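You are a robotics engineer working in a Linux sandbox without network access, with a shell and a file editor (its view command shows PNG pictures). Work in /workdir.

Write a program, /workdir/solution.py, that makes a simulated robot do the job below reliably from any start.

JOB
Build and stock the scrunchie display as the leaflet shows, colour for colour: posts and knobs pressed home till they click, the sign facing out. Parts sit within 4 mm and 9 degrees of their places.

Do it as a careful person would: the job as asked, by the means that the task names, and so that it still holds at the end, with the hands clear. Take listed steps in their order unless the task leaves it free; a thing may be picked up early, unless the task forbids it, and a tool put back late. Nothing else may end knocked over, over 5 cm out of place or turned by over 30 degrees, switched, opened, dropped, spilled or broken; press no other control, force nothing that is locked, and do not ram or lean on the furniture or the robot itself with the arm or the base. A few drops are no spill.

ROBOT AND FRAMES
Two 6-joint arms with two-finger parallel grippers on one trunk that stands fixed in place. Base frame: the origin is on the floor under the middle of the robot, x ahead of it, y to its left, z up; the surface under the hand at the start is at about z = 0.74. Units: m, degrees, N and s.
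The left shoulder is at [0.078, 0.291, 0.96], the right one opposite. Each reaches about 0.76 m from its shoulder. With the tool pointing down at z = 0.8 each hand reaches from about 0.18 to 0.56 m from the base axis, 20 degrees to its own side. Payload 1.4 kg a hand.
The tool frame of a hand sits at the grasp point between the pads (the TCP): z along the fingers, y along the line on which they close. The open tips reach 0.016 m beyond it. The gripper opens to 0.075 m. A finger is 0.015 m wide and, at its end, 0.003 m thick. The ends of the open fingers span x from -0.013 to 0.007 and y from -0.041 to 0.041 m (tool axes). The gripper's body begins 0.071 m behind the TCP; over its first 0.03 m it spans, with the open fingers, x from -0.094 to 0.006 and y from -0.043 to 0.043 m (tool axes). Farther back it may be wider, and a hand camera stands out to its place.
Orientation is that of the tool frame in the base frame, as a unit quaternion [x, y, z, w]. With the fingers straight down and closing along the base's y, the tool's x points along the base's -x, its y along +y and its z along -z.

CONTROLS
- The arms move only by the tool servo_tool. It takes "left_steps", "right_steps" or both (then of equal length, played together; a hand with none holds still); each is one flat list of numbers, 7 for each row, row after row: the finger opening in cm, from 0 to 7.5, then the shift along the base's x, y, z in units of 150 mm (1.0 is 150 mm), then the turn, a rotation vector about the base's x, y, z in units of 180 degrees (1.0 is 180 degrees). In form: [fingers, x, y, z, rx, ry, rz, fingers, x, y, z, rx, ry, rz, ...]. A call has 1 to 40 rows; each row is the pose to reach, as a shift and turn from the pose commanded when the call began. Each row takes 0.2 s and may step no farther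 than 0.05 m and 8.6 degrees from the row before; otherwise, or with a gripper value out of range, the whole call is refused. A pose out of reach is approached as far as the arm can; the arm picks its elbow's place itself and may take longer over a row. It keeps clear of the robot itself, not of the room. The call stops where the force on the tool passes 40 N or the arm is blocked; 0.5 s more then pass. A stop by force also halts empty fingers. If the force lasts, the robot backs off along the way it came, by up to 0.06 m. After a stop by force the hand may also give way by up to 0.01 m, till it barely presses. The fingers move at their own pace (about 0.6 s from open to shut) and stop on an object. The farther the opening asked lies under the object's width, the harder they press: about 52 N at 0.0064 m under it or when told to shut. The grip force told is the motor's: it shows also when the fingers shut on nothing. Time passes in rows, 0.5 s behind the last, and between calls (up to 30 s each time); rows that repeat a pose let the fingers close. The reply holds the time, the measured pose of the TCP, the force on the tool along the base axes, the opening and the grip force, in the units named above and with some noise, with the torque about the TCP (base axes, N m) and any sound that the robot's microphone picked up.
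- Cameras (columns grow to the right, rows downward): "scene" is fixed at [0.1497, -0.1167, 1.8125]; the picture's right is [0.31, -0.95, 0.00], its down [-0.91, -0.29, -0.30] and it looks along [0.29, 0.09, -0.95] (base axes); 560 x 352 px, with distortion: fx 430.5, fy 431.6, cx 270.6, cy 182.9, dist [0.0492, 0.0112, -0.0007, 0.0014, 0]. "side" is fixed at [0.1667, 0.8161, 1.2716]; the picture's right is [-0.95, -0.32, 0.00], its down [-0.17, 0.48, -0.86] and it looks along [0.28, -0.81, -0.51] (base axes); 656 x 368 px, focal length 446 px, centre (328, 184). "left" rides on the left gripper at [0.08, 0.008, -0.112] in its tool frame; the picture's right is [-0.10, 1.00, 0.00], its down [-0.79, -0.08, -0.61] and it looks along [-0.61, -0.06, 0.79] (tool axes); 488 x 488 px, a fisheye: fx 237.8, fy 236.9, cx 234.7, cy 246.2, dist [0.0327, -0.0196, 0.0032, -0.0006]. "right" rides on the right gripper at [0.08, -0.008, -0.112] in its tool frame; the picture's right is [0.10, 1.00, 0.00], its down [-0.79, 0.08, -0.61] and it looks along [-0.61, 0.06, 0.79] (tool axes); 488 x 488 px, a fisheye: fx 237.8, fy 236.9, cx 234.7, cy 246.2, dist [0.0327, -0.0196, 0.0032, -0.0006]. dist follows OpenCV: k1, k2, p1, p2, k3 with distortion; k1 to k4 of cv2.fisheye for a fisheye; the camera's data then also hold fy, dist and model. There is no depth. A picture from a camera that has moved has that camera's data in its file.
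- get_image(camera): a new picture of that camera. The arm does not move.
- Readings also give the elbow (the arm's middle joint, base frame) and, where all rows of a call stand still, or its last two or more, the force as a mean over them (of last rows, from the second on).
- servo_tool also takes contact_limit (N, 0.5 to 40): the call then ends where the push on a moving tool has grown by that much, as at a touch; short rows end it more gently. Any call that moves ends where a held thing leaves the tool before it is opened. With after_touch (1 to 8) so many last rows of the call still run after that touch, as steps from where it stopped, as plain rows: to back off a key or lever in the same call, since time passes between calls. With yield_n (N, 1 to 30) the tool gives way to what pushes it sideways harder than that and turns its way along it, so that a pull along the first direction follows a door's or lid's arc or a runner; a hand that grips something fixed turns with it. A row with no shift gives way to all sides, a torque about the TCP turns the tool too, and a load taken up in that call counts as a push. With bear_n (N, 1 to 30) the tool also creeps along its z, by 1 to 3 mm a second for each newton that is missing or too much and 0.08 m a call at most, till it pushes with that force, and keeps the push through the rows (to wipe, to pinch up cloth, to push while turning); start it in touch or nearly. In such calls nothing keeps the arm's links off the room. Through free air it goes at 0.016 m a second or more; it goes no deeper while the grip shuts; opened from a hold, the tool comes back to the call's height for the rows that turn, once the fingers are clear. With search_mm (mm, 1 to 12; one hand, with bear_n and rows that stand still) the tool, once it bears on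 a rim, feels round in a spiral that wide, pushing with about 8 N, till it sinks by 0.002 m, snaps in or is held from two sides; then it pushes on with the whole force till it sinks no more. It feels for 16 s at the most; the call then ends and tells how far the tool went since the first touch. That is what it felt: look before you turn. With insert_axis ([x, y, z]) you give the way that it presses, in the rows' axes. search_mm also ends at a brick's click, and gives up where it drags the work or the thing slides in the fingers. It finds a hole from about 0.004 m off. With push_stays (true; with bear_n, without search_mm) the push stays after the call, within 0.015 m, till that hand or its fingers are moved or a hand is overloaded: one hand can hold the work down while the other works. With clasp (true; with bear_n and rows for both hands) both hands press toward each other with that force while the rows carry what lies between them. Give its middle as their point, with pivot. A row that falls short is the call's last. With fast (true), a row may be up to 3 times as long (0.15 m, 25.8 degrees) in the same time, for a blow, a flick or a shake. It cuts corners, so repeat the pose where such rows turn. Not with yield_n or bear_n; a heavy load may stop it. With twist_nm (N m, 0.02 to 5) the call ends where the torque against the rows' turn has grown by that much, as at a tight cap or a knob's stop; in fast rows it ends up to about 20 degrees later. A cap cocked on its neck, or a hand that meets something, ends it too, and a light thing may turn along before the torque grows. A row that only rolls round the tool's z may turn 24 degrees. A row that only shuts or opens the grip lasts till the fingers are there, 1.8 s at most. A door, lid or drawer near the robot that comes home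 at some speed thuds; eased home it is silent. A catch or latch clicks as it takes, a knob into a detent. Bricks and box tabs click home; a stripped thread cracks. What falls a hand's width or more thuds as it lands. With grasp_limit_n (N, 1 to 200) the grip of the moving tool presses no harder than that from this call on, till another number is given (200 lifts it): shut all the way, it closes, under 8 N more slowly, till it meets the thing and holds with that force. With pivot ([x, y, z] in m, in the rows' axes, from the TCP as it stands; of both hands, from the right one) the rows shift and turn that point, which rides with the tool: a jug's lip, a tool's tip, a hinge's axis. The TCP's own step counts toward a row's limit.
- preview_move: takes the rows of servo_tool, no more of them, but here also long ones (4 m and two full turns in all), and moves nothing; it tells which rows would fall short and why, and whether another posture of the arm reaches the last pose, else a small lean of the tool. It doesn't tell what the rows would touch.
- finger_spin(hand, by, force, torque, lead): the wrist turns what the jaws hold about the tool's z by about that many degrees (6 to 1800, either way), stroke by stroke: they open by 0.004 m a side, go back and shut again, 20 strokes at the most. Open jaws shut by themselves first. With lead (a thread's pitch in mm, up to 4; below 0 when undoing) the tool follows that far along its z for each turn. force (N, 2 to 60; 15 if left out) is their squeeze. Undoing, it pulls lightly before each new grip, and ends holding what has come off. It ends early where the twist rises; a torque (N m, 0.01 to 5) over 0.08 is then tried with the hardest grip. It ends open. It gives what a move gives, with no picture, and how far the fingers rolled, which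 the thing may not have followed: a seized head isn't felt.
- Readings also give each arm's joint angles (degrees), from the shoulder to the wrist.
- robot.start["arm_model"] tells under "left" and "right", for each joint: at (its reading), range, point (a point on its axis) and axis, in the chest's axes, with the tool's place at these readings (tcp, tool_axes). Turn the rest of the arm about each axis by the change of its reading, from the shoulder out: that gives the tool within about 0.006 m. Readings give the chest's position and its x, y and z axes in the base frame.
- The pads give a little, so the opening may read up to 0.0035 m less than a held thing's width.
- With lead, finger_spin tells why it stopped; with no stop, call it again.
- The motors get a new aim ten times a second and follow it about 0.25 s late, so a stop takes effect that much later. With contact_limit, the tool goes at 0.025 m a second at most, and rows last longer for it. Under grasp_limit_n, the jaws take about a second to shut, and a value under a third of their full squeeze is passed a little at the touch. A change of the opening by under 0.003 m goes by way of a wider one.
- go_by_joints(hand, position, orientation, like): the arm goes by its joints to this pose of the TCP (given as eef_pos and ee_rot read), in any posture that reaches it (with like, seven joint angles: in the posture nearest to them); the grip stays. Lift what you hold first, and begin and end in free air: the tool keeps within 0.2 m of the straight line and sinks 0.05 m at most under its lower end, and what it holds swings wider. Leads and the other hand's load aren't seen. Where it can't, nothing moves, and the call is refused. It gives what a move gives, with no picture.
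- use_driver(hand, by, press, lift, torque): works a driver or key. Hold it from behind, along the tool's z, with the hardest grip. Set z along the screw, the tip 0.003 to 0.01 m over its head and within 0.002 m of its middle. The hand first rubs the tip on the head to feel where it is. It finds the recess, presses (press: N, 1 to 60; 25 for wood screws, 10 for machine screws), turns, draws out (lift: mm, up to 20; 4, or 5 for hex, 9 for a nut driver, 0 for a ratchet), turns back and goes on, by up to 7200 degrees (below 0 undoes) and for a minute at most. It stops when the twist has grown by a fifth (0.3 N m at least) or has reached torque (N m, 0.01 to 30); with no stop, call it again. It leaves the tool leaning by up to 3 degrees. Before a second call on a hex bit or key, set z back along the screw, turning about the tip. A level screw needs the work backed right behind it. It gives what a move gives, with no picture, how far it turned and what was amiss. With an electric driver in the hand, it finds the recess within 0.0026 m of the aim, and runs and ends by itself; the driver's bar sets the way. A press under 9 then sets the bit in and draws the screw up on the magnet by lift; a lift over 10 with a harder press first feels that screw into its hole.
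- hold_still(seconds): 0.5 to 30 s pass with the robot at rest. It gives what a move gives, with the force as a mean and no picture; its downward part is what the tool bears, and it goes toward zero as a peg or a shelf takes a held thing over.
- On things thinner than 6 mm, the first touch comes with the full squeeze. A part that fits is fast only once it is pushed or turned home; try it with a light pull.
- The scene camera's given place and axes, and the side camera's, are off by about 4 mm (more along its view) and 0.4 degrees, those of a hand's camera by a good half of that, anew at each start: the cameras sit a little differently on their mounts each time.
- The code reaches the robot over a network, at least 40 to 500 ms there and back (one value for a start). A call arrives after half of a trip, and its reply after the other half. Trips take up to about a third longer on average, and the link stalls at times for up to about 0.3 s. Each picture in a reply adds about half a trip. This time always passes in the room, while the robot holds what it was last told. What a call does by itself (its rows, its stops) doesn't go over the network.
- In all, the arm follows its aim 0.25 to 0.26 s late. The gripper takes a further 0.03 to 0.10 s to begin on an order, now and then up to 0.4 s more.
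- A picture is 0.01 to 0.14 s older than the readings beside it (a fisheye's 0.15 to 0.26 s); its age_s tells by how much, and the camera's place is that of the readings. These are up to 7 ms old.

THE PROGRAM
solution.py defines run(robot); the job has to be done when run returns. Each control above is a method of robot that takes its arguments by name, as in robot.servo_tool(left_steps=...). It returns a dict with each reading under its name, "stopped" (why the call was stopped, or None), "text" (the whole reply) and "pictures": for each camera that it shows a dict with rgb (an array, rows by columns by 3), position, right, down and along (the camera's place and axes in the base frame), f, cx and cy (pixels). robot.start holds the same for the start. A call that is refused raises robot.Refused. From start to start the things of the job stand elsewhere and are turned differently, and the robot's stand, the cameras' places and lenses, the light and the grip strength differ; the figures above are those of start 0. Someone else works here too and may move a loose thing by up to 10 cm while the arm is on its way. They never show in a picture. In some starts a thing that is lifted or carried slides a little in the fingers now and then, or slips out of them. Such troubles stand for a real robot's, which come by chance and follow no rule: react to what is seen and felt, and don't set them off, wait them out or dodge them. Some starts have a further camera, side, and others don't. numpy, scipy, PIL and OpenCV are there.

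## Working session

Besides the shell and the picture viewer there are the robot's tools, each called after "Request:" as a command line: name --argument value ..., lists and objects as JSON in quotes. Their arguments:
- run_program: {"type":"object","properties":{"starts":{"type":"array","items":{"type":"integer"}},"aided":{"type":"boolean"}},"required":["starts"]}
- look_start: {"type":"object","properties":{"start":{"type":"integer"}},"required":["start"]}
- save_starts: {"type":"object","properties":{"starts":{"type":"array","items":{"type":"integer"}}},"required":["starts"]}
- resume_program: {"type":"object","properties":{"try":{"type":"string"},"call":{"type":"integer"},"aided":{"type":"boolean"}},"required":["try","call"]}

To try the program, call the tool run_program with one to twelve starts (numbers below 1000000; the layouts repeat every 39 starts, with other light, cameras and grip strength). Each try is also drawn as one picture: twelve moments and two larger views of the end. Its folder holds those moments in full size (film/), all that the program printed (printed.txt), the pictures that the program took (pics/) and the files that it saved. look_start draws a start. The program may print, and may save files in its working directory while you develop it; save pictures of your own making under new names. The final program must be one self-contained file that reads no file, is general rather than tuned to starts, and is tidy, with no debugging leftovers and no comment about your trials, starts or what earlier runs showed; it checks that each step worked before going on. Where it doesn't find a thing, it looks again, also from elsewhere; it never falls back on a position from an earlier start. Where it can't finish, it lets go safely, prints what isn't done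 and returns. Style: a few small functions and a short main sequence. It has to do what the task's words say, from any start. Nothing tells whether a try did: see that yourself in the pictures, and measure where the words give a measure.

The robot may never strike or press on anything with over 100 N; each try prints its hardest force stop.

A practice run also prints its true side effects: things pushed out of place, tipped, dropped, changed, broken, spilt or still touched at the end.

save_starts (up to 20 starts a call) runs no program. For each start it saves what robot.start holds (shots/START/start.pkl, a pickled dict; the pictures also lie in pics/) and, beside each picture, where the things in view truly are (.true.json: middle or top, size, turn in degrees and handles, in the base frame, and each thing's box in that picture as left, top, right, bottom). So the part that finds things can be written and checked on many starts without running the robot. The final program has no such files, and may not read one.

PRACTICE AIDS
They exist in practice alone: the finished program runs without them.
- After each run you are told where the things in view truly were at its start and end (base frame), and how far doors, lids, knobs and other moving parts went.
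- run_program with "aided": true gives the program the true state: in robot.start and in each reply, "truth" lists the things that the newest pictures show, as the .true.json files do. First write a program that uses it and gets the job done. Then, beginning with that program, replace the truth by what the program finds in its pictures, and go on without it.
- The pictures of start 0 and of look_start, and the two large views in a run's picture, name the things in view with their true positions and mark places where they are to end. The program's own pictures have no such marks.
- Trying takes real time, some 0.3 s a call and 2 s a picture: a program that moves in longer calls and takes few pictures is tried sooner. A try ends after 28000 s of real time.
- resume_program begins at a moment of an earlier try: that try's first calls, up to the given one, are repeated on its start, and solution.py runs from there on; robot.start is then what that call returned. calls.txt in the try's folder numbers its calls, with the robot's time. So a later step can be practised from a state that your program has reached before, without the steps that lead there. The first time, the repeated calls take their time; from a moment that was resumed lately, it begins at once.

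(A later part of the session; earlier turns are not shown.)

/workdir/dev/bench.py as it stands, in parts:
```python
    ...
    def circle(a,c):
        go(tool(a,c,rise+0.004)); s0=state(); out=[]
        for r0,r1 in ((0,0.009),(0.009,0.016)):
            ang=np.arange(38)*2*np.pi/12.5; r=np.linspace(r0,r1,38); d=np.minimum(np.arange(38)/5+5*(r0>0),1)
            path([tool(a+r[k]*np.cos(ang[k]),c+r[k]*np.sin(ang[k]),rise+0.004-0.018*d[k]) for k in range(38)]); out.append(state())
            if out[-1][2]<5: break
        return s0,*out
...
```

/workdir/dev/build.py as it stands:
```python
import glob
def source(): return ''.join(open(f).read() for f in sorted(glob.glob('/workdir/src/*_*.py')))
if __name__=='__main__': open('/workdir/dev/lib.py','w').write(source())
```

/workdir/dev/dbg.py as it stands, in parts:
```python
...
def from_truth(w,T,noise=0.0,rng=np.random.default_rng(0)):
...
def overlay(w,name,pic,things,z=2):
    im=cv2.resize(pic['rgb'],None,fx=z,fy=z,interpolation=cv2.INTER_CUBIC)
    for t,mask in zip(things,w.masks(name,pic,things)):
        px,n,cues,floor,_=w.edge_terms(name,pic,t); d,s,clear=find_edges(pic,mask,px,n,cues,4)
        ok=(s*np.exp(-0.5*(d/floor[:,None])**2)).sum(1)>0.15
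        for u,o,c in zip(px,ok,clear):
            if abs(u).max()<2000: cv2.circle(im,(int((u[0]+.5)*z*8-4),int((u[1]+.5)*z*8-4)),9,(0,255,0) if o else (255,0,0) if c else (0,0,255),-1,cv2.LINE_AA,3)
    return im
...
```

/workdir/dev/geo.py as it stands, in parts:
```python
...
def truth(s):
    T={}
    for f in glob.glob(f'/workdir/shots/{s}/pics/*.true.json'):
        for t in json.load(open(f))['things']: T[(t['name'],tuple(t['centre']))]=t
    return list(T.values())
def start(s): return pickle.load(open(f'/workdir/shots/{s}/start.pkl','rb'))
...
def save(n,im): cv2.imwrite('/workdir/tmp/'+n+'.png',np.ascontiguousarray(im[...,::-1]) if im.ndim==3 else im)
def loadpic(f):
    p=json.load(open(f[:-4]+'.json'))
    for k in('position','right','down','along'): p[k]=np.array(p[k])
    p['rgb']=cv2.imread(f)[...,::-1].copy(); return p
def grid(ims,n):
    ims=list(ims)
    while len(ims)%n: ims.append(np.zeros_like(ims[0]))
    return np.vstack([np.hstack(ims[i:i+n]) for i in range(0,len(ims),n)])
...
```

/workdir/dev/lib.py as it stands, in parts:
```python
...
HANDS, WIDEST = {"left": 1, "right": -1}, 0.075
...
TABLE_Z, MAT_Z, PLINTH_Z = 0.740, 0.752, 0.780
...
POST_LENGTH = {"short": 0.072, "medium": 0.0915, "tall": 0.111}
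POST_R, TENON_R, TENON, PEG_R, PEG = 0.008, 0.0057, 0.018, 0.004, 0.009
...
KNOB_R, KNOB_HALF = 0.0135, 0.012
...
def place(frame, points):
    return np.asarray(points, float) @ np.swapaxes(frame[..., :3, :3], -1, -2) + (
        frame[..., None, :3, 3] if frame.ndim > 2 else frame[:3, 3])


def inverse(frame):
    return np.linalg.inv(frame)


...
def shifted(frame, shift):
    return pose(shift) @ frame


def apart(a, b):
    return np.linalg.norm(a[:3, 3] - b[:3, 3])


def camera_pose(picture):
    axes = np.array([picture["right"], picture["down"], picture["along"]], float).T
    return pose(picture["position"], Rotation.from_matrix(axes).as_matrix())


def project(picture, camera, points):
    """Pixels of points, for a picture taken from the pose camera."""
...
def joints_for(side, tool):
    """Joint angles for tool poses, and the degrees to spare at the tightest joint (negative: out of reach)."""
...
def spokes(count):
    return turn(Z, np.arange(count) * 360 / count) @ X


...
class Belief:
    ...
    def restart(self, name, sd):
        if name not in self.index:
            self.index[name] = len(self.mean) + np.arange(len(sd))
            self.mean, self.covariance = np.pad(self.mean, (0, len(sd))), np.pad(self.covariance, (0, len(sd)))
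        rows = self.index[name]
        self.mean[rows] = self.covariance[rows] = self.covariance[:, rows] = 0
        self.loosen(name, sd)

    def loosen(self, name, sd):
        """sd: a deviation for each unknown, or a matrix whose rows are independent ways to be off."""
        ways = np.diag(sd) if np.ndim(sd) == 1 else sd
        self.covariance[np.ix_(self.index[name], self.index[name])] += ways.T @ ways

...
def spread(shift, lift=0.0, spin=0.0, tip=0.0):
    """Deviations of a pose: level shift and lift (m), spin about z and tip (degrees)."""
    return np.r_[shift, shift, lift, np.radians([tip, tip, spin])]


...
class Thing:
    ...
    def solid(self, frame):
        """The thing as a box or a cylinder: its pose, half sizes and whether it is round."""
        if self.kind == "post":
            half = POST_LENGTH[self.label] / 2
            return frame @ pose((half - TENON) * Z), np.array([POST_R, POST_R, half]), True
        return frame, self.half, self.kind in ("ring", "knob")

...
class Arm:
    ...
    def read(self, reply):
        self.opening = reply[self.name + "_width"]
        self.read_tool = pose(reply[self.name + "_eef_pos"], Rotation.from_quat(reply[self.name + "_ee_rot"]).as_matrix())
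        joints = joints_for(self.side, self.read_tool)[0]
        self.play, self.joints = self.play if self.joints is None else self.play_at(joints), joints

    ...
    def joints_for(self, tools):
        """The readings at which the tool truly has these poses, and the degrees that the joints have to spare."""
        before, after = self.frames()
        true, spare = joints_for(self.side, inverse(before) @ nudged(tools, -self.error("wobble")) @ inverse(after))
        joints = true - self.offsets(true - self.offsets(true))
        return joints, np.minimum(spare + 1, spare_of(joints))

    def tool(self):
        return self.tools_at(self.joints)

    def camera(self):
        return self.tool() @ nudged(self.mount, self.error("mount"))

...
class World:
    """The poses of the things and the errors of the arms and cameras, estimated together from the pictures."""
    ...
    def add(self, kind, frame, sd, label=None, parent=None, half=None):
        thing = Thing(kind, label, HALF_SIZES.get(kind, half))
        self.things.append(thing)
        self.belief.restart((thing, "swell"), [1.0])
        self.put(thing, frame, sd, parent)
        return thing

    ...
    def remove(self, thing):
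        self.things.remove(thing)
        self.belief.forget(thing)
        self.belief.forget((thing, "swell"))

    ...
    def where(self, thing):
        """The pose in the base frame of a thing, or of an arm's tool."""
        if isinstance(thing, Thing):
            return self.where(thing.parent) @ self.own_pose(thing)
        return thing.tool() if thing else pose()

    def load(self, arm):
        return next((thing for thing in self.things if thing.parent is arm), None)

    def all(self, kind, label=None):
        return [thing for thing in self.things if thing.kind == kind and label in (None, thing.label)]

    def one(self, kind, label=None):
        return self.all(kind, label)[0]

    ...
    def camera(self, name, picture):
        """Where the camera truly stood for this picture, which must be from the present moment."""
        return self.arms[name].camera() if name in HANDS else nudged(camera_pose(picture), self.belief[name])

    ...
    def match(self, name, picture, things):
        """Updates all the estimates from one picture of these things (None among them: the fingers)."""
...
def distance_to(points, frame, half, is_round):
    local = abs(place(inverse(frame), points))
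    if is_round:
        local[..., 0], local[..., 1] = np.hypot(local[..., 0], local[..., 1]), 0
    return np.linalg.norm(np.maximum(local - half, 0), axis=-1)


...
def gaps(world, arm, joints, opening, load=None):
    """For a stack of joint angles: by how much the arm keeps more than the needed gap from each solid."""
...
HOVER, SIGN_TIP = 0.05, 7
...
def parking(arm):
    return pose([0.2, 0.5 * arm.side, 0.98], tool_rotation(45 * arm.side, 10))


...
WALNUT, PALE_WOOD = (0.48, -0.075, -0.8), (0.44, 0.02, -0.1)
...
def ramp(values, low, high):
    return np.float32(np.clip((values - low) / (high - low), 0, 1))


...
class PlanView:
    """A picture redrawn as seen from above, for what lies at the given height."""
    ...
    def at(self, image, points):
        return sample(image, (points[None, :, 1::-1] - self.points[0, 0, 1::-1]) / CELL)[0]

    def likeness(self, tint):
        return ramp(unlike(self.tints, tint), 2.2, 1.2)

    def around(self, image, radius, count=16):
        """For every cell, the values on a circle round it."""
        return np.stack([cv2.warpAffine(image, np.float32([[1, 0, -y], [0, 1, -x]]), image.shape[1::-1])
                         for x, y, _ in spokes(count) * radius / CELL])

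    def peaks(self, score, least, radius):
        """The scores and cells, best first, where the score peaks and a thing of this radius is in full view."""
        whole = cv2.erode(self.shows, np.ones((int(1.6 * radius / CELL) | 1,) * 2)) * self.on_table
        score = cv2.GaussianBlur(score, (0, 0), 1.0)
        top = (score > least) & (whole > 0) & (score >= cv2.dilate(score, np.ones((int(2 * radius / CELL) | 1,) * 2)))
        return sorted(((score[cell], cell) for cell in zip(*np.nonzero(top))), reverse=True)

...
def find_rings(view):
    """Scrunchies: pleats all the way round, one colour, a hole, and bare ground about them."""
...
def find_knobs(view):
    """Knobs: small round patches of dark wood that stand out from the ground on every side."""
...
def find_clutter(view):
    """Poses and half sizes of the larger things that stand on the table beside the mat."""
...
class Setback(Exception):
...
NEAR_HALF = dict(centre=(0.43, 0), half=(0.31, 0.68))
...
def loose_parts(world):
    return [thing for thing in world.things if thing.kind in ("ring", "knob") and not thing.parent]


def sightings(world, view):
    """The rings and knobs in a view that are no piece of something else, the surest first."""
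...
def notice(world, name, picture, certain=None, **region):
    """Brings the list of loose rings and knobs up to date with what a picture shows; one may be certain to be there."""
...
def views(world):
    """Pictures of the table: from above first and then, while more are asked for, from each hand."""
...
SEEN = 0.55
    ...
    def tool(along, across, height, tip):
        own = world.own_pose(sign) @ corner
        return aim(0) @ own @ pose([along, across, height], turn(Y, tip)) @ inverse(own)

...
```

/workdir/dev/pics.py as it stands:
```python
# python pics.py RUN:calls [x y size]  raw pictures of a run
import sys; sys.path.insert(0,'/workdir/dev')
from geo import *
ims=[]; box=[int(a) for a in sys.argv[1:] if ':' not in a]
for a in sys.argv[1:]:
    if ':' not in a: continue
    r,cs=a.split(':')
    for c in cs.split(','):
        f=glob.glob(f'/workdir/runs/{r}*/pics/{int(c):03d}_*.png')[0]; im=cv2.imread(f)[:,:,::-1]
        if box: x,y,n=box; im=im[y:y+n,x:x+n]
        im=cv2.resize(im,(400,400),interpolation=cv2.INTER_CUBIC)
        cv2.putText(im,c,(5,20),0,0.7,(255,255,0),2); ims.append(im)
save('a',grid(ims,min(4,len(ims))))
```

```bash
cd /workdir/runs; grep -n "DIVERGE\|plan_move\|PRINT" 034_start117/trace.txt | cut -c1-150; echo; grep "DIVERGE\|plan_move\|PRINT" 034_start107/trace.txt | cut -c1-150
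```

```text
14: 44 plan_move post short at [0.516 0.073 0.772] cost 3.0 left tilt 35 direct
62: 98 plan_move post tall at [0.516 0.013 0.772] cost 1.7 left tilt 35 direct
86:128 plan_move post medium at [0.515 0.133 0.772] cost 1.8 left tilt 35 direct
110:154 plan_move ring pink at [0.522 0.218 0.762] cost 5.3 left tilt 15 direct
131:181 plan_move ring green at [ 0.366 -0.052  0.762] cost 6.8 left tilt 30 direct
152:207 plan_move ring gold at [ 0.302 -0.14   0.762] cost 5.1 left tilt 15 direct
168:227 DIVERGE 229 [0.2 0.6 8.3][-0.2  0.4 -0.4]
172:231 DIVERGE 233 [ -0.6   0.9 -11.6][ 0.1  0.1 -0.4]
175:233 plan_move ring green at [ 0.464 -0.048  0.762] cost 4.8 right tilt 15 direct
176:236 DIVERGE 237 [ 258.3 -539.9 -163.5][  5.8 -20.1 -54.7]

 46 plan_move post short at [0.671 0.122 0.772] cost 2.6 left tilt 45 direct
 78 plan_move post tall at [0.67  0.063 0.772] cost 2.1 left tilt 45 direct
110 plan_move post medium at [0.67  0.183 0.772] cost 1.8 left tilt 45 direct
138 plan_move ring pink at [0.402 0.404 0.762] cost 6.2 left tilt 30 direct
165 plan_move ring green at [0.392 0.032 0.762] cost 6.8 left tilt 30 direct
181 DIVERGE 184 [ 0.4 -0.5 -1.2][-0.1 -0.2  9.6]
185 DIVERGE 187 [-0.3 -1.4 -3.3][-0.3  0.1  9.4]
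190 DIVERGE 190 [ 0.9 -1.3 -2.1][-0.1 -0.   9.8]
195 plan_move ring gold at [0.51  0.402 0.762] cost 5.2 left tilt 15 direct
208 DIVERGE 210 [-1.3 -0.5 -4.3][2.8 8.  9.7]
211 DIVERGE 213 [ 0.9 -0.3 -4.6][ 2.4  7.4 10. ]
217 DIVERGE 218 [-0.6 -0.2 -0.4][ 1.2  4.2 10. ]
222 plan_move ring green at [ 0.38  -0.09   0.762] cost 4.3 left tilt 30 direct
249 plan_move ring cream at [0.523 0.494 0.75 ] cost 4.3 left tilt 15 direct
262 DIVERGE 264 [-0.5 -0.7 -2.1][-0.1  0.5  9.6]
265 DIVERGE 267 [ 0.3 -0.4 -1.3][0.1 0.4 9.7]
270 DIVERGE 270 [-0.3 -0.3 -0.9][ 0.4  0.3 10. ]
275 plan_move ring green at [ 0.68  -0.226  0.762] cost 6.5 right tilt 42 direct
293 DIVERGE 295 [-1.8 -2.2 -4.2][ 5.1 -3.4  0. ]
296 DIVERGE 299 [-1.6 -2.2 -7.2][ 8.  -5.4 -0. ]
303 DIVERGE 305 [3.3 7.9 5.4][11.  -8.   0.2]
307 DIVERGE 309 [ -8.7 -13.4 -34.7][-4.5  3.6 -0.1]
309 plan_move ring pink at [0.714 0.382 0.762] cost 7.1 left tilt 42 direct
327 DIVERGE 330 [-1.   1.9 -0.7][  0.4  -1.2 -10.4]
331 DIVERGE 333 [-1.4  1.9 -1.7][  0.5  -0.8 -10.2]
336 DIVERGE 338 [-0.5  3.1 -0.1][  0.2  -1.1 -10.2]
342 plan_move ring cream at [0.602 0.034 0.762] cost 4.9 left tilt 30 direct
367 plan_move ring gold at [ 0.486 -0.064  0.762] cost 4.4 left tilt 30 direct
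380 DIVERGE 382 [ 1.5  0.5 -3.2][ 3.5  9.8 -0.7]
383 DIVERGE 385 [ 0.5 -1.  -4.5][ 3.3  8.4 -0.6]
388 DIVERGE 388 [ 2.1 -1.4 -2.8][ 3.2  7.8 -0.3]
405 DIVERGE 408 [ 2.3 -0.9 -0.4][-0.3  0.1 10. ]
410 DIVERGE 412 [ 20.1 -18.4  -2.6][ 20.3   2.7 -40. ]
435 plan_move knob None at [ 0.505 -0.171  0.763] cost 6.6 left tilt 42 direct
466 plan_move knob None at [ 0.576 -0.226  0.763] cost 10.9 right tilt 55 direct
491 plan_move knob None at [ 0.51  -0.319  0.75 ] cost 5.8 right tilt 42 direct
```

```bash
cd /workdir/runs; awk '$1>=466 && $1<=600' 034_start107/trace.txt | grep -v "servo \|mat " | cut -c1-150 | head -70; cd ../dev; export OMP_NUM_THREADS=1 OPENBLAS_NUM_THREADS=1; cat > t70.py <<'E'
from dbg import *
D='/workdir/runs/034_start117/'
w,name,pic,_=pickle.load(open(sorted(glob.glob(D+'snap/*.pkl'))[-1],'rb'))
for t in list(w.things):
    if t.kind=='ring' or t.kind=='knob' and w.where(t)[1,3]>-0.37: w.remove(t)
def setpic(n):
    f=glob.glob(D+f'pics/{n:03d}_*.png')[0]; name=f.split('_')[-1][:-4]; p=geo.loadpic(f)
    if name in HANDS:
        a=w.arms[name]; t=camera_pose(p)@inverse(a.mount); a.read({name+'_width':0.048,name+'_eef_pos':t[:3,3],name+'_ee_rot':Rotation.from_matrix(t[:3,:3]).as_quat()})
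        w.belief.restart((name, "wobble"), spread(0.0008, 0.0008, 0.2, 0.2)); w.match(name,p,[None,w.one('mat'),w.one('plinth'),w.one('rack')])
    return name,p
k=w.one('knob'); arm=w.arms['right']; print(w.where(k)[:3,3],w.where(w.one('mat'))[:3,3])
for n in (498,508):
    name,p=setpic(n); pl=w.where(k); w.belief.loosen(k,spread(0.003)); w.match(name,p,[k]); print(k.support,w.where(k)[:3,3])
    print(sightings(w,PlanView(w,name,p,MAT_Z+0.009,centre=pl[:2,3],half=(0.14,0.14))))
    notice(w,name,p,k if k.support>SEEN else None,centre=pl[:2,3],half=(0.14,0.14)); print([(t.kind,t.label,w.where(t)[:3,3].round(4)) for t in loose_parts(w)])
    t=shifted(arm.tool(),-HOVER*Z); print(gaps(w,arm,arm.joints_for(t[None])[0],0.048).round(3),[t.kind for t in w.things])
E
python t70.py
```

```text
466     left  kno 0.70/0.6 [ 0.4 -0.2 -0.1][-0.  0.  0.] 
466 plan_move knob None at [ 0.576 -0.226  0.763] cost 10.9 right tilt 55 direct
470     right  kno 0.84/1.0 [ 0.2  0.5 -0.6][0. 0. 0.] 
470 sightings []
473     right  kno 0.80/1.0 [ 1.4  0.7 -0.5][0. 0. 0.] 
479     right  kno 0.83/0.2 [ 0.1 -0.1  0.2][-0. -0.  0.] 
479     right  kno 0.83/0.2 [ 0.1 -0.   0.3][-0. -0.  0.] 
482     right  kno 0.86/0.3 [-0.1  0.1 -0.1][ 0.  0. -0.] 
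482     right  kno 0.87/0.3 [-0.2  0.1 -0.2][ 0.  0. -0.] 
483 come_down [-0.5  0.5  5. ] rot [-0.  -0.   0.1] far 0.0
486     right  kno 0.87/0.2 [ 0. -0. -0.][-0. -0. -0.] 
486     right  kno 0.87/0.2 [ 0.   0.  -0.1][ 0. -0. -0.] 
487 come_down [0.  0.8 6.5] rot [ 0.  -0.1  0.2] far 0.0
488 come_down [0.  0.2 5.5] rot [ 0. -0.  0.] far 0.0
490 bear_down [-0.1 -0.2 -9. ] rot [-0.  0.  0.] far 0.0
491     right  kno 0.80/0.9 [ 0.2 -0.2 -0.2][-0.  0.  0.] 
491 plan_move knob None at [ 0.51  -0.319  0.75 ] cost 5.8 right tilt 42 direct
494     right  kno 0.84/1.0 [ 0.3  0.2 -0.3][0. 0. 0.] 
494 sightings []
497     right  kno 0.84/1.0 [ 0.4  0.  -0.4][0. 0. 0.] 
502     right  kno 0.87/0.3 [0.1 0.3 0.4][ 0. -0. -0.] 
502     right  kno 0.74/0.3 [0.  0.2 0.4][ 0. -0. -0.] 
505     right  kno 0.87/0.3 [ 0.  -0.1 -0. ][-0. -0.  0.] 
505     right  kno 0.87/0.3 [ 0.  -0.1 -0. ][-0. -0. -0.] 
506 come_down [-0.7  0.5  5. ] rot [-0.  -0.   0.1] far 0.0
508     right  kno 0.87/0.2 [-0.  -0.  -0.1][-0.  0. -0.] 
508     right  kno 0.87/0.3 [-0.  -0.1 -0.1][-0.  0. -0.] 
509 come_down [-0.9  0.7  8.2] rot [-0.4  0.5  0. ] far 0.0
510 come_down [-0.2  0.2  6. ] rot [-0.1  0.1  0. ] far 0.0
512 bear_down [-0.4 -0.2  0.5] rot [-0.2  0.2  0. ] far 0.0
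513 come_down [-0.2  0.2  6. ] rot [-0.1  0.1  0. ] far 1.4
518     right  kno 0.68/0.3 [0.1 0.1 0.4][ 0. -0.  0.] 
518     right  kno 0.72/0.3 [ 0.  -0.1  1.1][-0.  0. -0.] 
519 come_down [-0.7  0.5  5.8] rot [-0.5  0.4  0.1] far 1.4
520 come_down [0.3 1.  5.2] rot [-0.1  0.1  0. ] far 1.4
522 bear_down [ 0.1  0.6 -0.2] rot [-0.2  0.2  0. ] far 1.4
523 come_down [0.3 1.  5.2] rot [-0.1  0.1  0. ] far -1.4
527     right  kno 0.71/0.3 [ 0.1 -0.   0.3][ 0. -0. -0.] 
527     right  kno 0.72/0.3 [ 0.  -0.1  0.6][-0.  0. -0.] 
528 come_down [-1.5 -0.2  5.7] rot [-0.4  0.3  0.2] far -1.4
529 come_down [-0.9 -0.9  5.2] rot [-0.1  0.1  0.1] far -1.4
531 bear_down [-1.1 -1.3 -0.2] rot [-0.2  0.1  0.1] far -1.4
532 come_down [-0.9 -0.9  5.2] rot [-0.1  0.1  0.1] far 2.8
537     right  kno 0.72/0.3 [-0.  -0.1  0.1][-0.  0.  0.] 
537     right  kno 0.72/0.3 [-0.  -0.1  0.3][-0.  0.  0.] 
538 come_down [0.5 1.6 5.7] rot [-0.5  0.4 -0.1] far 2.8
539 come_down [1.1 2.2 5.2] rot [-0.2  0.1 -0. ] far 2.8
541 bear_down [ 0.9  1.8 -0.3] rot [-0.2  0.2 -0. ] far 2.8
542 come_down [1.1 2.2 5.2] rot [-0.2  0.1 -0. ] far -2.8
546     right  kno 0.72/0.3 [-0.  -0.1  0.1][-0.  0.  0.] 
546     right  kno 0.72/0.3 [-0.  -0.1  0.2][-0.  0.  0.] 
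547 come_down [-1.3 -1.8  5.1] rot [-0.5  0.5  0. ] far -2.8
549 bear_down [-1.5 -2.2 -0.4] rot [-0.6  0.6  0. ] far -2.8
550 come_down [-1.3 -1.8  5.1] rot [-0.5  0.5  0. ] far 4.2
556     right  kno 0.72/0.3 [-0.  -0.1  0.1][-0.  0.  0.] 
556     right  kno 0.72/0.3 [-0.1 -0.1  0.2][-0.  0.  0.] 
557 come_down [1.2 1.6 5. ] rot [-1.1  0.9 -0. ] far 4.2
558 come_down [1.8 3.1 5. ] rot [-0.4  0.3  0. ] far 4.2
560 bear_down [ 1.6  2.7 -0.5] rot [-0.4  0.3  0. ] far 4.2
561 come_down [1.8 3.1 5. ] rot [-0.4  0.3  0. ] far -4.2
565     right  kno 0.72/0.3 [-0.  -0.1  0. ][-0.  0.  0.] 
565     right  kno 0.72/0.3 [-0.1 -0.1  0. ][-0.  0.  0.] 
566 come_down [-1.  -2.5  5.6] rot [-0.7  0.5 -0.1] far -4.2
567 come_down [-1.7 -3.3  5.2] rot [-0.2  0.2 -0. ] far -4.2
569 bear_down [-1.9 -3.7 -0.2] rot [-0.3  0.2 -0. ] far -4.2
570 come_down [-1.7 -3.3  5.2] rot [-0.2  0.2 -0. ] far 5.6
571     right  kno 0.72/0.3 [-0.  -0.1  0. ][-0.  0.  0.] 
571     right  kno 0.72/0.3 [-0.1 -0.1  0. ][-0.  0.  0.] 
572 come_down [1.1 1.2 5.1] rot [-0.6  0.3  0.2] far 5.6
573 come_down [2.2 3.8 5. ] rot [-0.2  0.1  0.1] far 5.6
[ 0.3917 -0.375   0.752 ] [0.4916 0.0327 0.746 ]
0.7868385550710261 [ 0.3941 -0.3825  0.7521]
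[(np.float32(0.41849312), array([ 0.3757, -0.385 ,  0.761 ]), 'ring', 'cream')]
[('knob', None, array([ 0.3941, -0.3825,  0.7521])), ('ring', 'cream', array([ 0.3887, -0.3871,  0.7497]))]
[[-0.002  0.216  0.026  0.339  0.338  0.219  0.24   0.772  0.032  0.005  0.429  0.403  0.409 -0.006  0.063  0.095]] ['mat', 'plinth', 'rack', 'sign', 'holder', 'clutter', 'clutter', 'knob', 'post', 'post', 'post', 'ring']
0.0 [ 0.3935 -0.3826  0.7521]
[(np.float32(0.30260623), array([ 0.3755, -0.3826,  0.761 ]), 'ring', 'cream')]
[('knob', None, array([ 0.3935, -0.3826,  0.7521])), ('ring', 'cream', array([ 0.3887, -0.3871,  0.7497]))]
[[-0.002  0.213  0.022  0.334  0.333  0.215  0.236  0.768  0.032  0.005  0.424  0.398  0.404 -0.006  0.063  0.095]] ['mat', 'plinth', 'rack', 'sign', 'holder', 'clutter', 'clutter', 'knob', 'post', 'post', 'post', 'ring']
```

```bash
cd /workdir/dev; export OMP_NUM_THREADS=1 OPENBLAS_NUM_THREADS=1; cat > t71.py <<'E'
from dbg import *
import sys
ims=[]
for a in sys.argv[1:]:
  r,cs=a.split(':')
  for c in cs.split(','):
    w,name,pic,_=pickle.load(open(glob.glob(f'/workdir/runs/{r}*/snap/{int(c):03d}_*.pkl')[0],'rb')); arm=w.arms[name]
    w.match(name,pic,[None,w.one('mat'),w.one('plinth'),w.one('rack')]); L=w.load(arm)
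    if L: w.match(name,pic,[L])
    T=[None,w.one('mat'),w.one('plinth'),w.one('rack')]+([L] if L else [])
    im=overlay(w,name,pic,T,4); cam=arm.camera()
    for p in w.all('post'):
        top=POST_LENGTH[p.label]-TENON
        for h,rad in ((top,PEG_R),(top-PEG,POST_R)):
            for u in project(pic,cam,place(w.where(p),spokes(16)*rad+h*Z)): cv2.circle(im,(int((u[0]+.5)*4),int((u[1]+.5)*4)),1,(255,255,0),-1)
    ims.append(im[200:1150,500:1300].copy()); print(c,w.one('plinth').support,w.one('plinth').in_view,w.one('mat').support,w.one('mat').in_view)
geo.save('a',geo.grid(ims,len(ims)))
E
python t71.py 034_start107:486,508
```

```text
486 0.7640510950574475 0.39690721649484534 0.8341276949602282 0.22265625
508 0.6920780335634814 0.4896907216494845 0.834583447394222 0.27734375
```

View /workdir/tmp/a.png

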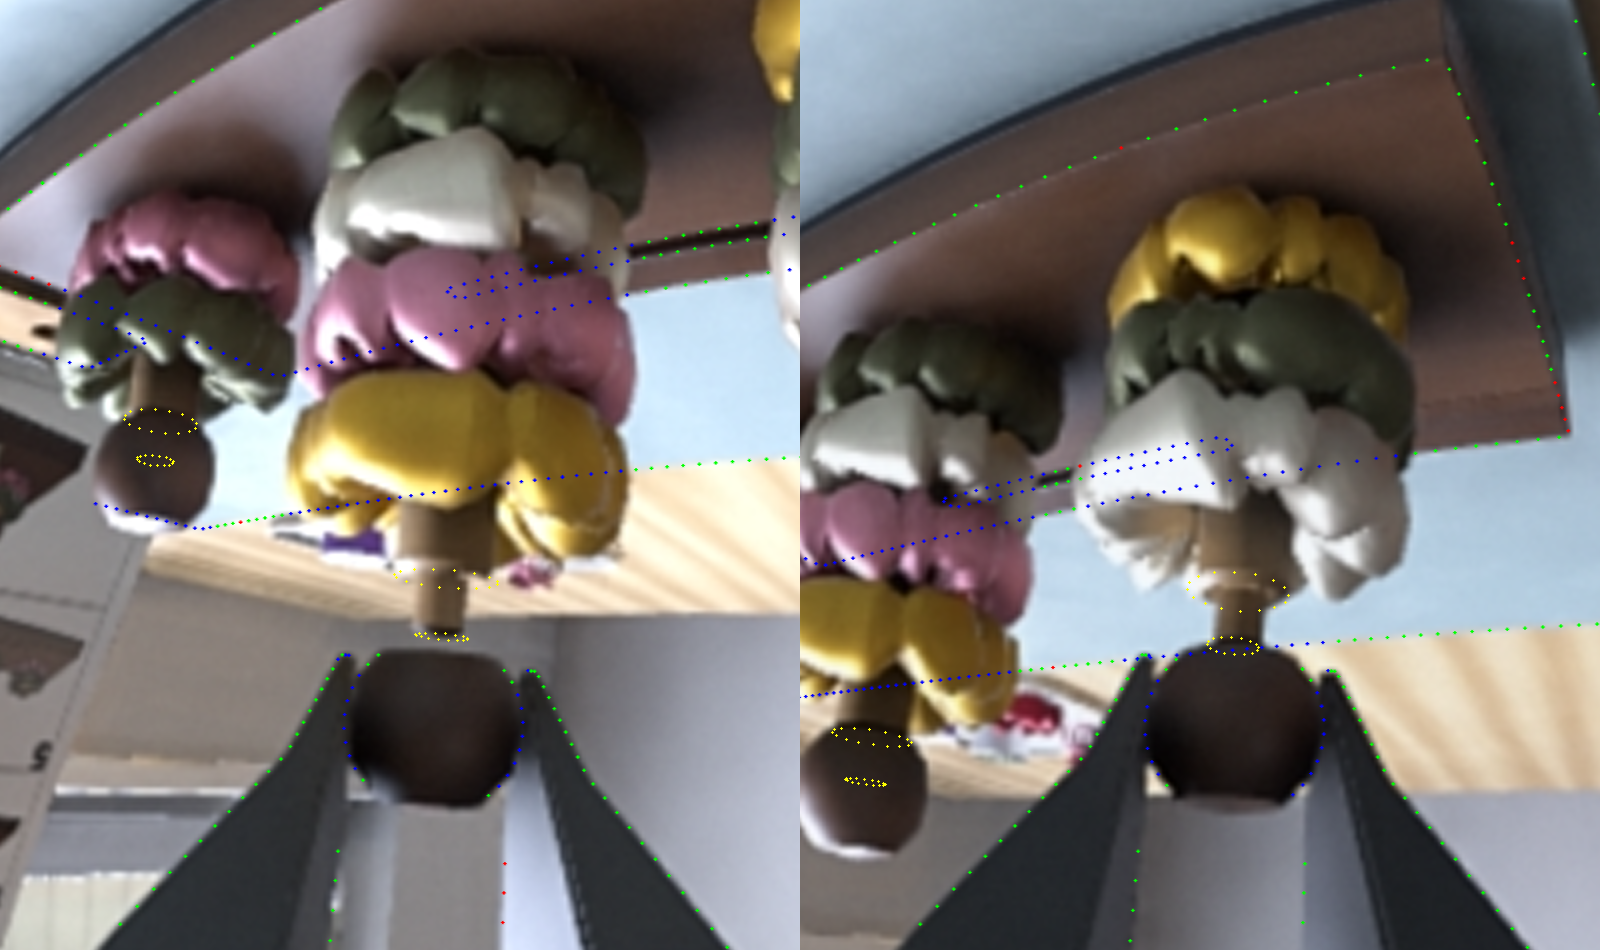

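```bash
cd /workdir/runs; for r in 015_start7 017_start4 017_start5 027_start6 029_start35 029_start25 031_start24 031_start25 032_start63 032_start64; do echo $r; awk '/plan_move/{k=$3; t=$0; if(k=="knob"||k=="post") printf "\n   %s %s %s:", k, $(NF-3), $(NF-1)} /bear_down/{ if(k=="knob"||k=="post"){ match($0,/\[[^]]*\]/); printf " %s", substr($0,RSTART,RLENGTH)}}' $r/trace.txt | tr -s ' ' | tr '\n' '|' | cut -c1-520; echo; done; cd ../dev; export OMP_NUM_THREADS=1 OPENBLAS_NUM_THREADS=1; ls ../runs/034_start107/pics/*.png | sed 's/.*\///; s/.png//' | awk -F_ '$1>560 && $1<660' | tr '\n' ' '
```

```text
015_start7
| post left 45: [ 0.6 -0.4 -17.7]| post left 45: [ -0.6 -1.2 -18.8]| post left 35: [ -0.2 0.3 -18.7]| knob left 30: [ -1.2 0.1 -11.4]| knob right 15: [ -0.7 -0. -10.5]| knob right 30: [ -0.3 0.2 -10.8]

017_start4
| post left 45: [ 1.1 0.1 -17.8]| post left 35: [ -0.4 -0.9 -18.4]| post left 35: [ -1.7 -1.4 -17. ]| knob right 30: [ -0.1 -0.5 -10.2]| knob right 30: [ -0.6 0.2 -10.2]| knob right 15: [ 0.7 -0.8 -9.8]

017_start5
| post left 35: [ 0.8 -0.6 -18.4]| post left 35: [ -1.5 -0.8 -18.2]| post left 35: [ -1. 0.2 -17.1]| knob left 15: [ 0. 0.1 -9. ]| knob right 15: [ 0.5 0.9 -9.8]| knob right 15: [-0.4 -1.9 -8.6]

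027_start6
| post left 35: [ -0.2 -1. -17.9]| post left 35: [ -0.6 0.5 -17.2]| post left 35: [ -1.6 0.8 -16.7]| knob right 15:| knob right 15: [ 0.2 0.4 -8.5] [ 0.2 1.5 -10.9]| knob right 15: [-2.3 0.2 -7.8]| knob right 30: [-0.8 2.1 -9.9]

029_start35
| post left 35: [ 1.4 -1. -18.6]| post left 35: [ -0.5 -2.4 -18.9]| post left 35: [ -0.4 -0.6 -18. ]| knob right -40:| knob right 15: [-1.1 1.1 -6.4] [ -0.1 -0.1 -11. ]| knob right 15: [ -0.3 1.2 -10.2]| knob right 30: [ 1. 0.8 -10.1]

029_start25
| post left 45: [ -0.6 0.3 -17.1]| post left 45: [ -0.2 -0. -18. ]| post left 35: [ -0.3 0.2 -18.2]

031_start24
| post left 45: [ -0.7 -1.3 -17.3]| post left 45: [ 0. -1. -17.8]| post left 35: [ 5.6 -3.9 -0.1] [ -0.7 -0.7 -17.9]

031_start25
| post left 45: [ -1.1 -0.2 -17.1]| post left 45: [ 0.1 0.2 -17.8]| post left 35: [ -0.8 -0.7 -17.3]

032_start63
| post left 45: [ 17.6 -14.5 1. ] [ 0.4 -0.4 -16.4]| post left 45: [ -1.4 -1.4 -17.5]| post left 35: [1.4 0.6 0.9] [ -2.2 -0.2 -16.7]| knob right -85:| knob right 42:| knob right 15: [ 1.2 0.3 -10.6]| knob right 15: [ 0.7 1.5 -10.4]| knob right 15: [ 1.4 0.3 -11.3]

032_start64
| post left 45: [ -0.6 -0.1 -17.7]| post left 45: [ 0.3 0. -18.3]| post left 35: [ -0.7 -2. -17.6]| knob left 15:| knob left 30: [-1. 1.3 -9.4]| knob left 30: [-1.3 -0.2 -9. ]| knob right 42: [-1.4 -0. -9.8]

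565_right 571_right 581_right 592_scene 595_right 601_right 604_right 607_right 613_scene 615_scene 619_left 622_left 625_left 628_left 633_right 636_right 639_right 643_right 646_scene 648_scene 651_left 654_left 657_left 
```

```bash
cd /workdir/dev; export OMP_NUM_THREADS=1 OPENBLAS_NUM_THREADS=1; python pics.py 034_start107:571,581,595,601,604,607,636,639 60 40 380; cat > t72.py <<'E'
from dbg import *
import lib
D='/workdir/runs/034_start107/'
w,name,pic,_=pickle.load(open(D+'snap/571_right.pkl','rb'))
w.remove(w.load(w.arms['right']))
for a in w.arms.values(): a.joints=joints_for(a.side,parking(a))[0]
for n in (592,613,615):
    p=geo.loadpic(D+f'pics/{n}_scene.png'); v=PlanView(w,'scene',p,MAT_Z+0.009,**NEAR_HALF)
    print(n,find_knobs(v),find_rings(v),sightings(w,v))
    i,j=np.unravel_index(np.argmin(v.tints[...,2]+9*(np.linalg.norm(v.points[...,:2]-[0.55,-0.19],axis=-1)>0.08)),v.shows.shape); print(v.points[i,j], v.tints[i-1:i+2,j-1:j+2].mean((0,1)), v.likeness(WALNUT)[i-3:i+4,j-3:j+4].round(1), v.shows[i,j])
E
python t72.py
```

```text
592 [] [(np.float32(0.29708007), array([0.664, 0.066, 0.761]), 'ring', 'cream'), (np.float32(0.29456624), array([0.676, 0.184, 0.761]), 'ring', 'cream'), (np.float32(0.23446909), array([ 0.67 , -0.028,  0.761]), 'ring', 'green'), (np.float32(0.21431218), array([ 0.666, -0.07 ,  0.761]), 'ring', 'cream')] []
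[ 0.496 -0.134  0.761] [ 0.0015 -0.0003  0.0122] [[0. 0. 0. 0. 0. 0. 0.]
 [0. 0. 0. 0. 0. 0. 0.]
 [0. 0. 0. 0. 0. 0. 0.]
 [0. 0. 0. 0. 0. 0. 0.]
 [0. 0. 0. 0. 0. 0. 0.]
 [0. 0. 0. 0. 0. 0. 0.]
 [0. 0. 0. 0. 0. 0. 0.]] 1.0
613 [] [(np.float32(0.32710966), array([ 0.532, -0.216,  0.761]), 'ring', 'cream'), (np.float32(0.30130023), array([0.664, 0.066, 0.761]), 'ring', 'cream'), (np.float32(0.2979564), array([0.674, 0.184, 0.761]), 'ring', 'cream'), (np.float32(0.241747), array([ 0.67 , -0.028,  0.761]), 'ring', 'green'), (np.float32(0.21505481), array([ 0.666, -0.07 ,  0.761]), 'ring', 'cream')] [(np.float32(0.32710966), array([ 0.532, -0.216,  0.761]), 'ring', 'cream')]
[ 0.532 -0.216  0.761] [ 0.3136 -0.2252 -1.9866] [[0.  0.  0.  0.  0.  0.  0. ]
 [0.  0.  0.  0.  0.  0.  0. ]
 [0.  0.  0.  0.  0.  0.  0.1]
 [0.  0.  0.  0.  0.  0.2 0.2]
 [0.  0.  0.  0.  0.  0.2 0.3]
 [0.1 0.  0.  0.  0.  0.2 0.4]
 [0.8 0.7 0.5 0.5 0.5 0.5 0.5]] 1.0
615 [] [(np.float32(0.32216942), array([ 0.532, -0.216,  0.761]), 'ring', 'cream'), (np.float32(0.30117017), array([0.674, 0.184, 0.761]), 'ring', 'cream'), (np.float32(0.29877478), array([0.674, 0.064, 0.761]), 'ring', 'cream'), (np.float32(0.2297405), array([ 0.67 , -0.028,  0.761]), 'ring', 'green'), (np.float32(0.21595176), array([ 0.666, -0.07 ,  0.761]), 'ring', 'cream')] [(np.float32(0.32216942), array([ 0.532, -0.216,  0.761]), 'ring', 'cream')]
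[ 0.532 -0.216  0.761] [ 0.3089 -0.2068 -1.9666] [[0.  0.  0.  0.  0.  0.  0. ]
 [0.  0.  0.  0.  0.  0.  0. ]
 [0.  0.  0.  0.  0.  0.  0. ]
 [0.  0.  0.  0.  0.  0.1 0.1]
 [0.  0.  0.  0.  0.  0.2 0.3]
 [0.  0.  0.  0.  0.  0.3 0.5]
 [0.7 0.6 0.6 0.5 0.6 0.7 0.6]] 1.0
```

View /workdir/tmp/a.png

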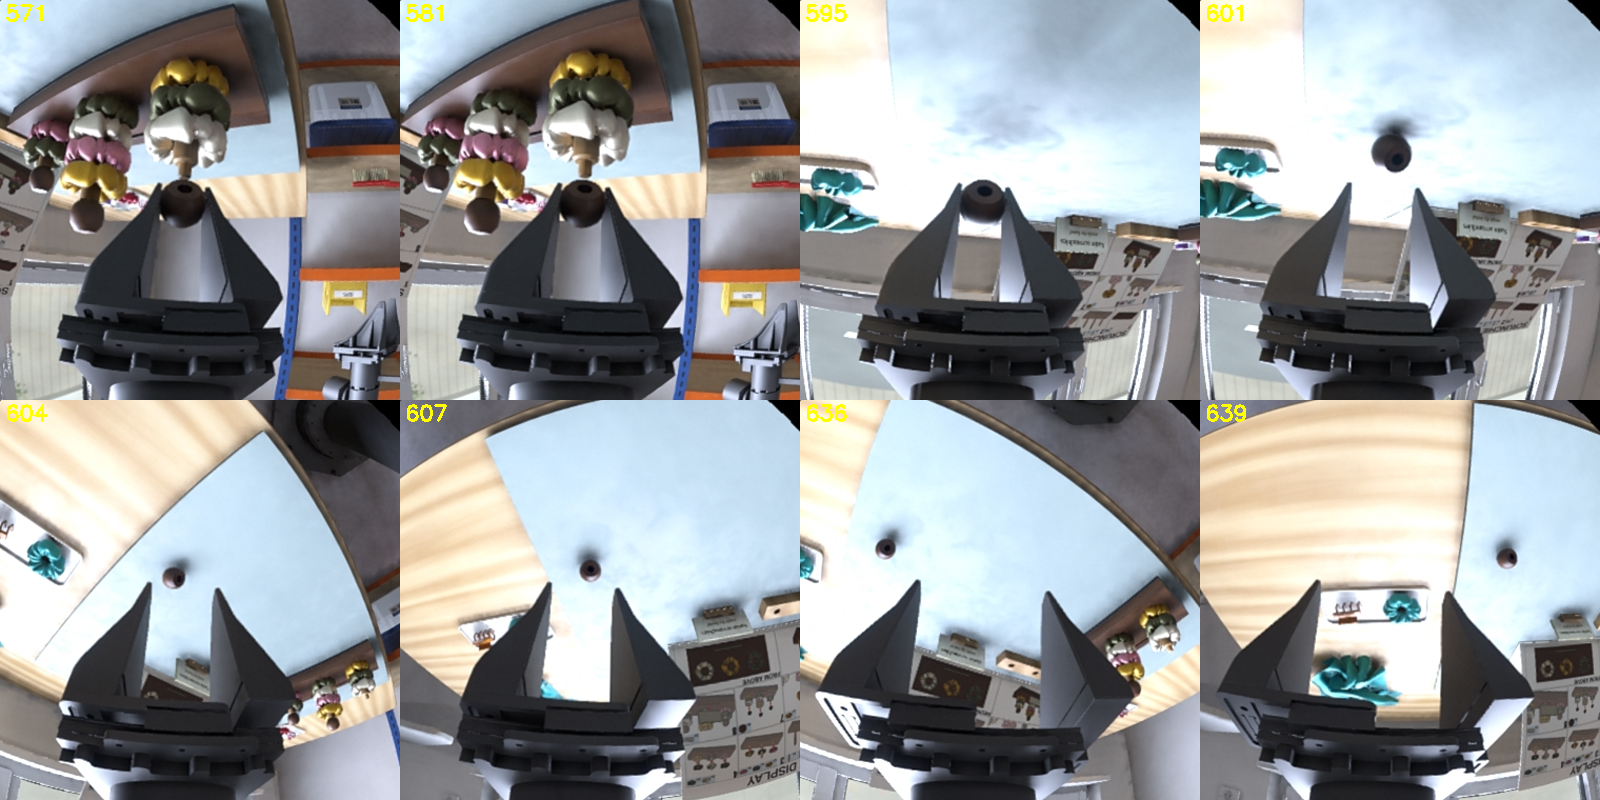

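```bash
cd /workdir/dev; export OMP_NUM_THREADS=1 OPENBLAS_NUM_THREADS=1; python build.py; ls ../runs/*/snap | grep -c pkl; python - <<'E'
import geo
for s in (0,5,29,107,117): print([(t['centre'][:2]) for t in geo.truth(s) if 'knob' in t['name']])
E
cat > t73.py <<'E'
# cache plan views with the true loose parts
from dbg import *
import re,os
from multiprocessing import Pool
def slim(w,v,T,tag):
    taken=[(*t.solid(w.where(t)),0.01) for t in w.things if t.kind in ("rack","holder","clutter","plinth") or t.kind=="sign" and not t.held]
    return v,T,taken,tag
def from_shot(s):
    class F: start=geo.start(s)
    w=World(F); T=geo.truth(s); from_truth(w,T); pic=F.start['pictures']['scene']
    w.match('scene',pic,[w.one('mat'),w.one('plinth')])
    for fr,h in find_clutter(PlanView(w,'scene',pic,0.75)): w.add('clutter',fr,spread(0),half=h)
    return [slim(w,PlanView(w,'scene',pic,MAT_Z+0.009,**NEAR_HALF),[(t.kind,t.label,w.where(t)[:3,3]) for t in loose_parts(w)],f'shot{s}')]
def from_run(r):
    out=[]; L=open(f'/workdir/runs/{r}/trace.txt').read().split('\n'); calls=sorted({int(l.split()[0]) for l in L if ' sightings' in l})
    for c in calls:
        f=glob.glob(f'/workdir/runs/{r}/snap/{c:03d}_*.pkl')
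        if not f: continue
        w,name,pic,_=pickle.load(open(f[0],'rb'))
        if name=='scene' or not w.all('rack'): continue
        w.match(name,pic,[None,w.one('mat'),w.one('plinth'),w.one('rack')])
        P=[t for t in loose_parts(w)]; tool=w.arms[name].tool()
        if not P or min(apart(w.where(t),tool) for t in P)>0.08: continue
        out.append(slim(w,PlanView(w,name,pic,MAT_Z+0.009,centre=tool[:2,3],half=(0.14,0.14)),[(t.kind,t.label,w.where(t)[:3,3]) for t in P],f'{r}:{c}'))
    return out
def extra():
    out=[]
    D='/workdir/runs/034_start107/'; w,name,pic,_=pickle.load(open(D+'snap/571_right.pkl','rb')); w.remove(w.load(w.arms['right']))
    def go(w,D,n,T):
        f=glob.glob(D+f'pics/{n:03d}_*.png')[0]; name=f.split('_')[-1][:-4]; p=geo.loadpic(f)
        for a in w.arms.values(): a.joints=joints_for(a.side,parking(a))[0]
        if name in HANDS:
            a=w.arms[name]; t=camera_pose(p)@inverse(a.mount); a.read({name+'_width':0.075,name+'_eef_pos':t[:3,3],name+'_ee_rot':Rotation.from_matrix(t[:3,:3]).as_quat()})
        out.append(slim(w,PlanView(w,name,p,MAT_Z+0.009,**NEAR_HALF),T,f'{D[-9:]}:{n}'))
    for n in (601,604,607,613,633,636,639,643): go(w,D,n,[('knob',None,np.array([0.532,-0.216,0.764]))])
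    D='/workdir/runs/034_start117/'; w,name,pic,_=pickle.load(open(sorted(glob.glob(D+'snap/*.pkl'))[-1],'rb'))
    for n in (498,505,508): go(w,D,n,[('knob',None,np.array([0.394,-0.38,0.752]))])
    return out
with Pool(2) as p:
    A=p.map(from_shot,list(range(39))+[107,117])+p.map(from_run,'027_start6 029_start35 029_start25 031_start24 031_start25 032_start63 032_start64 034_start107 034_start117'.split())
A=sum(A,[])+extra(); print(len(A)); pickle.dump(A,open('/workdir/tmp/views.pkl','wb'))
E
time python t73.py; ls -la ../tmp/views.pkl
```

```text
2472
[[0.394, -0.38], [0.278, -0.084]]
[[0.231, 0.089], [0.304, -0.139]]
[[0.575, -0.227], [0.504, -0.174]]
[[0.575, -0.227], [0.504, -0.174]]
[[0.394, -0.38], [0.278, -0.084]]
147
-rw-r--r-- 1 agent agent 590288305 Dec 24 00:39 ../tmp/views.pkl
real	0m32.968s
user	0m48.057s
sys	0m5.097s
```

```bash
cd /workdir/dev; export OMP_NUM_THREADS=1 OPENBLAS_NUM_THREADS=1; cat > t74.py <<'E'
from dbg import *
from multiprocessing import Pool
import lib
A=pickle.load(open('/workdir/tmp/views.pkl','rb'))
def knobs_b(view,mode):
    soft = cv2.GaussianBlur(view.tints, (0, 0), 1.0)
    inside = view.around(soft, 0.007).mean(0)
    outside = view.around(soft, 0.02)
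    rim = np.sort(outside[..., 2] - inside[..., 2] + abs(outside[..., 0] - inside[..., 0]), 0)[1:6].mean(0)
    if mode==0: wood=view.likeness(WALNUT)
    if mode==1: wood=np.maximum(view.likeness(WALNUT),ramp(view.tints[...,2],-0.9,-1.3)*ramp(view.tints[...,1],0.05,-0.03))
    if mode==2: wood=ramp(view.tints[...,2],-0.25,-0.6)*ramp(view.tints[...,1],0.06,-0.01)*ramp(view.tints[...,0],0.05,0.2)
    score = ramp(rim, 0.1, 0.7) * view.around(wood, 0.0095).mean(0)
    score *= ramp(view.around(view.bare, 0.022).mean(0), 0.3, 0.7)
    return [(sure, view.points[cell], "knob", None) for sure, cell in view.peaks(score, 0.1, KNOB_R)]
def job(i):
    v,T,taken,tag=A[i]; free=lambda p:all(distance_to(p,*s)>g for *s,g in taken)
    R=[r for r in find_rings(v) if free(r[1])]; out=[]
    def cls(p):
        c=[(np.linalg.norm((p-t[2])[:2]),t[0]) for t in T]; d,k=min(c); return k if d<0.03 else 'none'
    for mode in range(3):
        K=[k for k in knobs_b(v,mode) if free(k[1])]; third=tag.startswith('shot')
        for s,p,_,_ in K:
            c=cls(p)
            if c=='none' and third: c,third='knob',False
            out.append((mode,c,float(s),tag,p[:2].round(3)))
        for t in T:
            if t[0]=='knob' and v.at(cv2.erode(v.shows,np.ones((13,13)))*v.on_table,t[2][None])[0]>0.99 and not any(np.linalg.norm((k[1]-t[2])[:2])<0.03 for k in K): out.append((mode,'knob',0.,tag,t[2][:2].round(3)))
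    for s,p,_,l in R: out.append((9,cls(p),float(s),tag+l,p[:2].round(3)))
    return out
with Pool(2) as p: O=sum(p.map(job,range(len(A))),[])
for mode in (0,1,2,9):
    for c in ('knob','ring','none'):
        x=sorted([o for o in O if o[0]==mode and o[1]==c],key=lambda o:o[2],reverse=(c=='knob')==(mode==9) if c!='none' else True)
        if mode!=9 and c=='ring': x=sorted(x,key=lambda o:-o[2])
        if mode==9 and c=='ring': x=sorted(x,key=lambda o:o[2])
        print(mode,c,len(x),' '.join(f"{o[2]:.2f}@{o[3].replace('start','')}" for o in x[:12]))
E
time python t74.py
```

```text
0 knob 151 0.00@shot117 0.00@032_64:410 0.00@107/:633 0.17@107/:636 0.19@117/:508 0.20@117/:498 0.21@107/:613 0.22@shot26 0.22@027_6:417 0.27@032_63:507 0.28@shot7 0.29@107/:607
0 ring 19 0.51@shot107 0.41@shot24 0.39@shot10 0.37@shot16 0.32@shot35 0.31@shot23 0.30@shot3 0.29@shot17 0.26@shot26 0.21@shot29 0.21@034_107:198 0.21@032_63:265
0 none 37 0.92@032_64:410 0.33@034_107:252 0.33@shot21 0.26@shot10 0.23@shot34 0.23@shot6 0.22@shot15 0.21@029_35:162 0.21@shot26 0.19@shot36 0.19@shot35 0.19@031_24:126
1 knob 151 0.00@shot117 0.00@032_64:410 0.21@shot26 0.24@117/:508 0.28@117/:498 0.28@shot7 0.30@032_63:507 0.33@shot24 0.36@shot21 0.36@shot10 0.37@032_63:507 0.45@shot12
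1 ring 33 0.52@shot107 0.41@shot24 0.39@shot10 0.37@shot16 0.35@shot35 0.31@shot23 0.30@shot3 0.29@shot17 0.29@031_24:237 0.27@032_63:265 0.26@shot26 0.26@029_35:140
1 none 59 0.94@032_64:410 0.35@shot36 0.35@shot21 0.34@034_107:252 0.32@029_35:162 0.29@031_24:126 0.26@shot37 0.26@shot10 0.25@shot29 0.25@shot34 0.22@shot15 0.19@shot8
2 knob 152 0.00@032_64:410 0.17@shot117 0.19@shot26 0.19@shot0 0.28@117/:508 0.30@shot24 0.31@032_63:507 0.34@117/:498 0.37@032_63:507 0.39@shot7 0.39@shot21 0.40@shot19
2 ring 62 0.77@shot107 0.62@shot35 0.58@shot16 0.56@shot14 0.55@shot10 0.53@032_63:265 0.52@031_24:237 0.49@shot23 0.47@shot24 0.47@029_35:140 0.44@shot3 0.41@032_63:143
2 none 88 0.94@032_64:410 0.56@shot21 0.50@031_24:126 0.41@shot6 0.40@034_107:252 0.37@029_35:290 0.36@031_24:300 0.36@shot10 0.36@029_35:162 0.36@shot15 0.35@032_63:329 0.32@shot7
9 knob 34 0.55@shot7cream 0.45@107/:607cream 0.43@032_63:211cream 0.43@107/:633cream 0.42@117/:498cream 0.42@107/:636cream 0.38@107/:604cream 0.38@107/:639cream 0.36@032_64:248cream 0.36@029_35:439cream 0.34@032_64:435cream 0.33@107/:613cream
9 ring 347 0.21@shot8green 0.22@shot14cream 0.23@shot15green 0.24@034_117:158cream 0.24@shot14green 0.26@shot6green 0.32@shot27cream 0.33@031_24:237green 0.33@shot33cream 0.35@shot25cream 0.37@shot5cream 0.37@034_107:252cream
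9 none 18 0.37@107/:607cream 0.35@shot7cream 0.33@032_64:410cream 0.28@shot31cream 0.25@shot28cream 0.23@shot33cream 0.23@shot107cream 0.23@shot27cream 0.22@shot2cream 0.22@shot13cream 0.22@shot37cream 0.21@shot16cream
real	0m48.655s
user	1m16.846s
sys	0m7.485s
```

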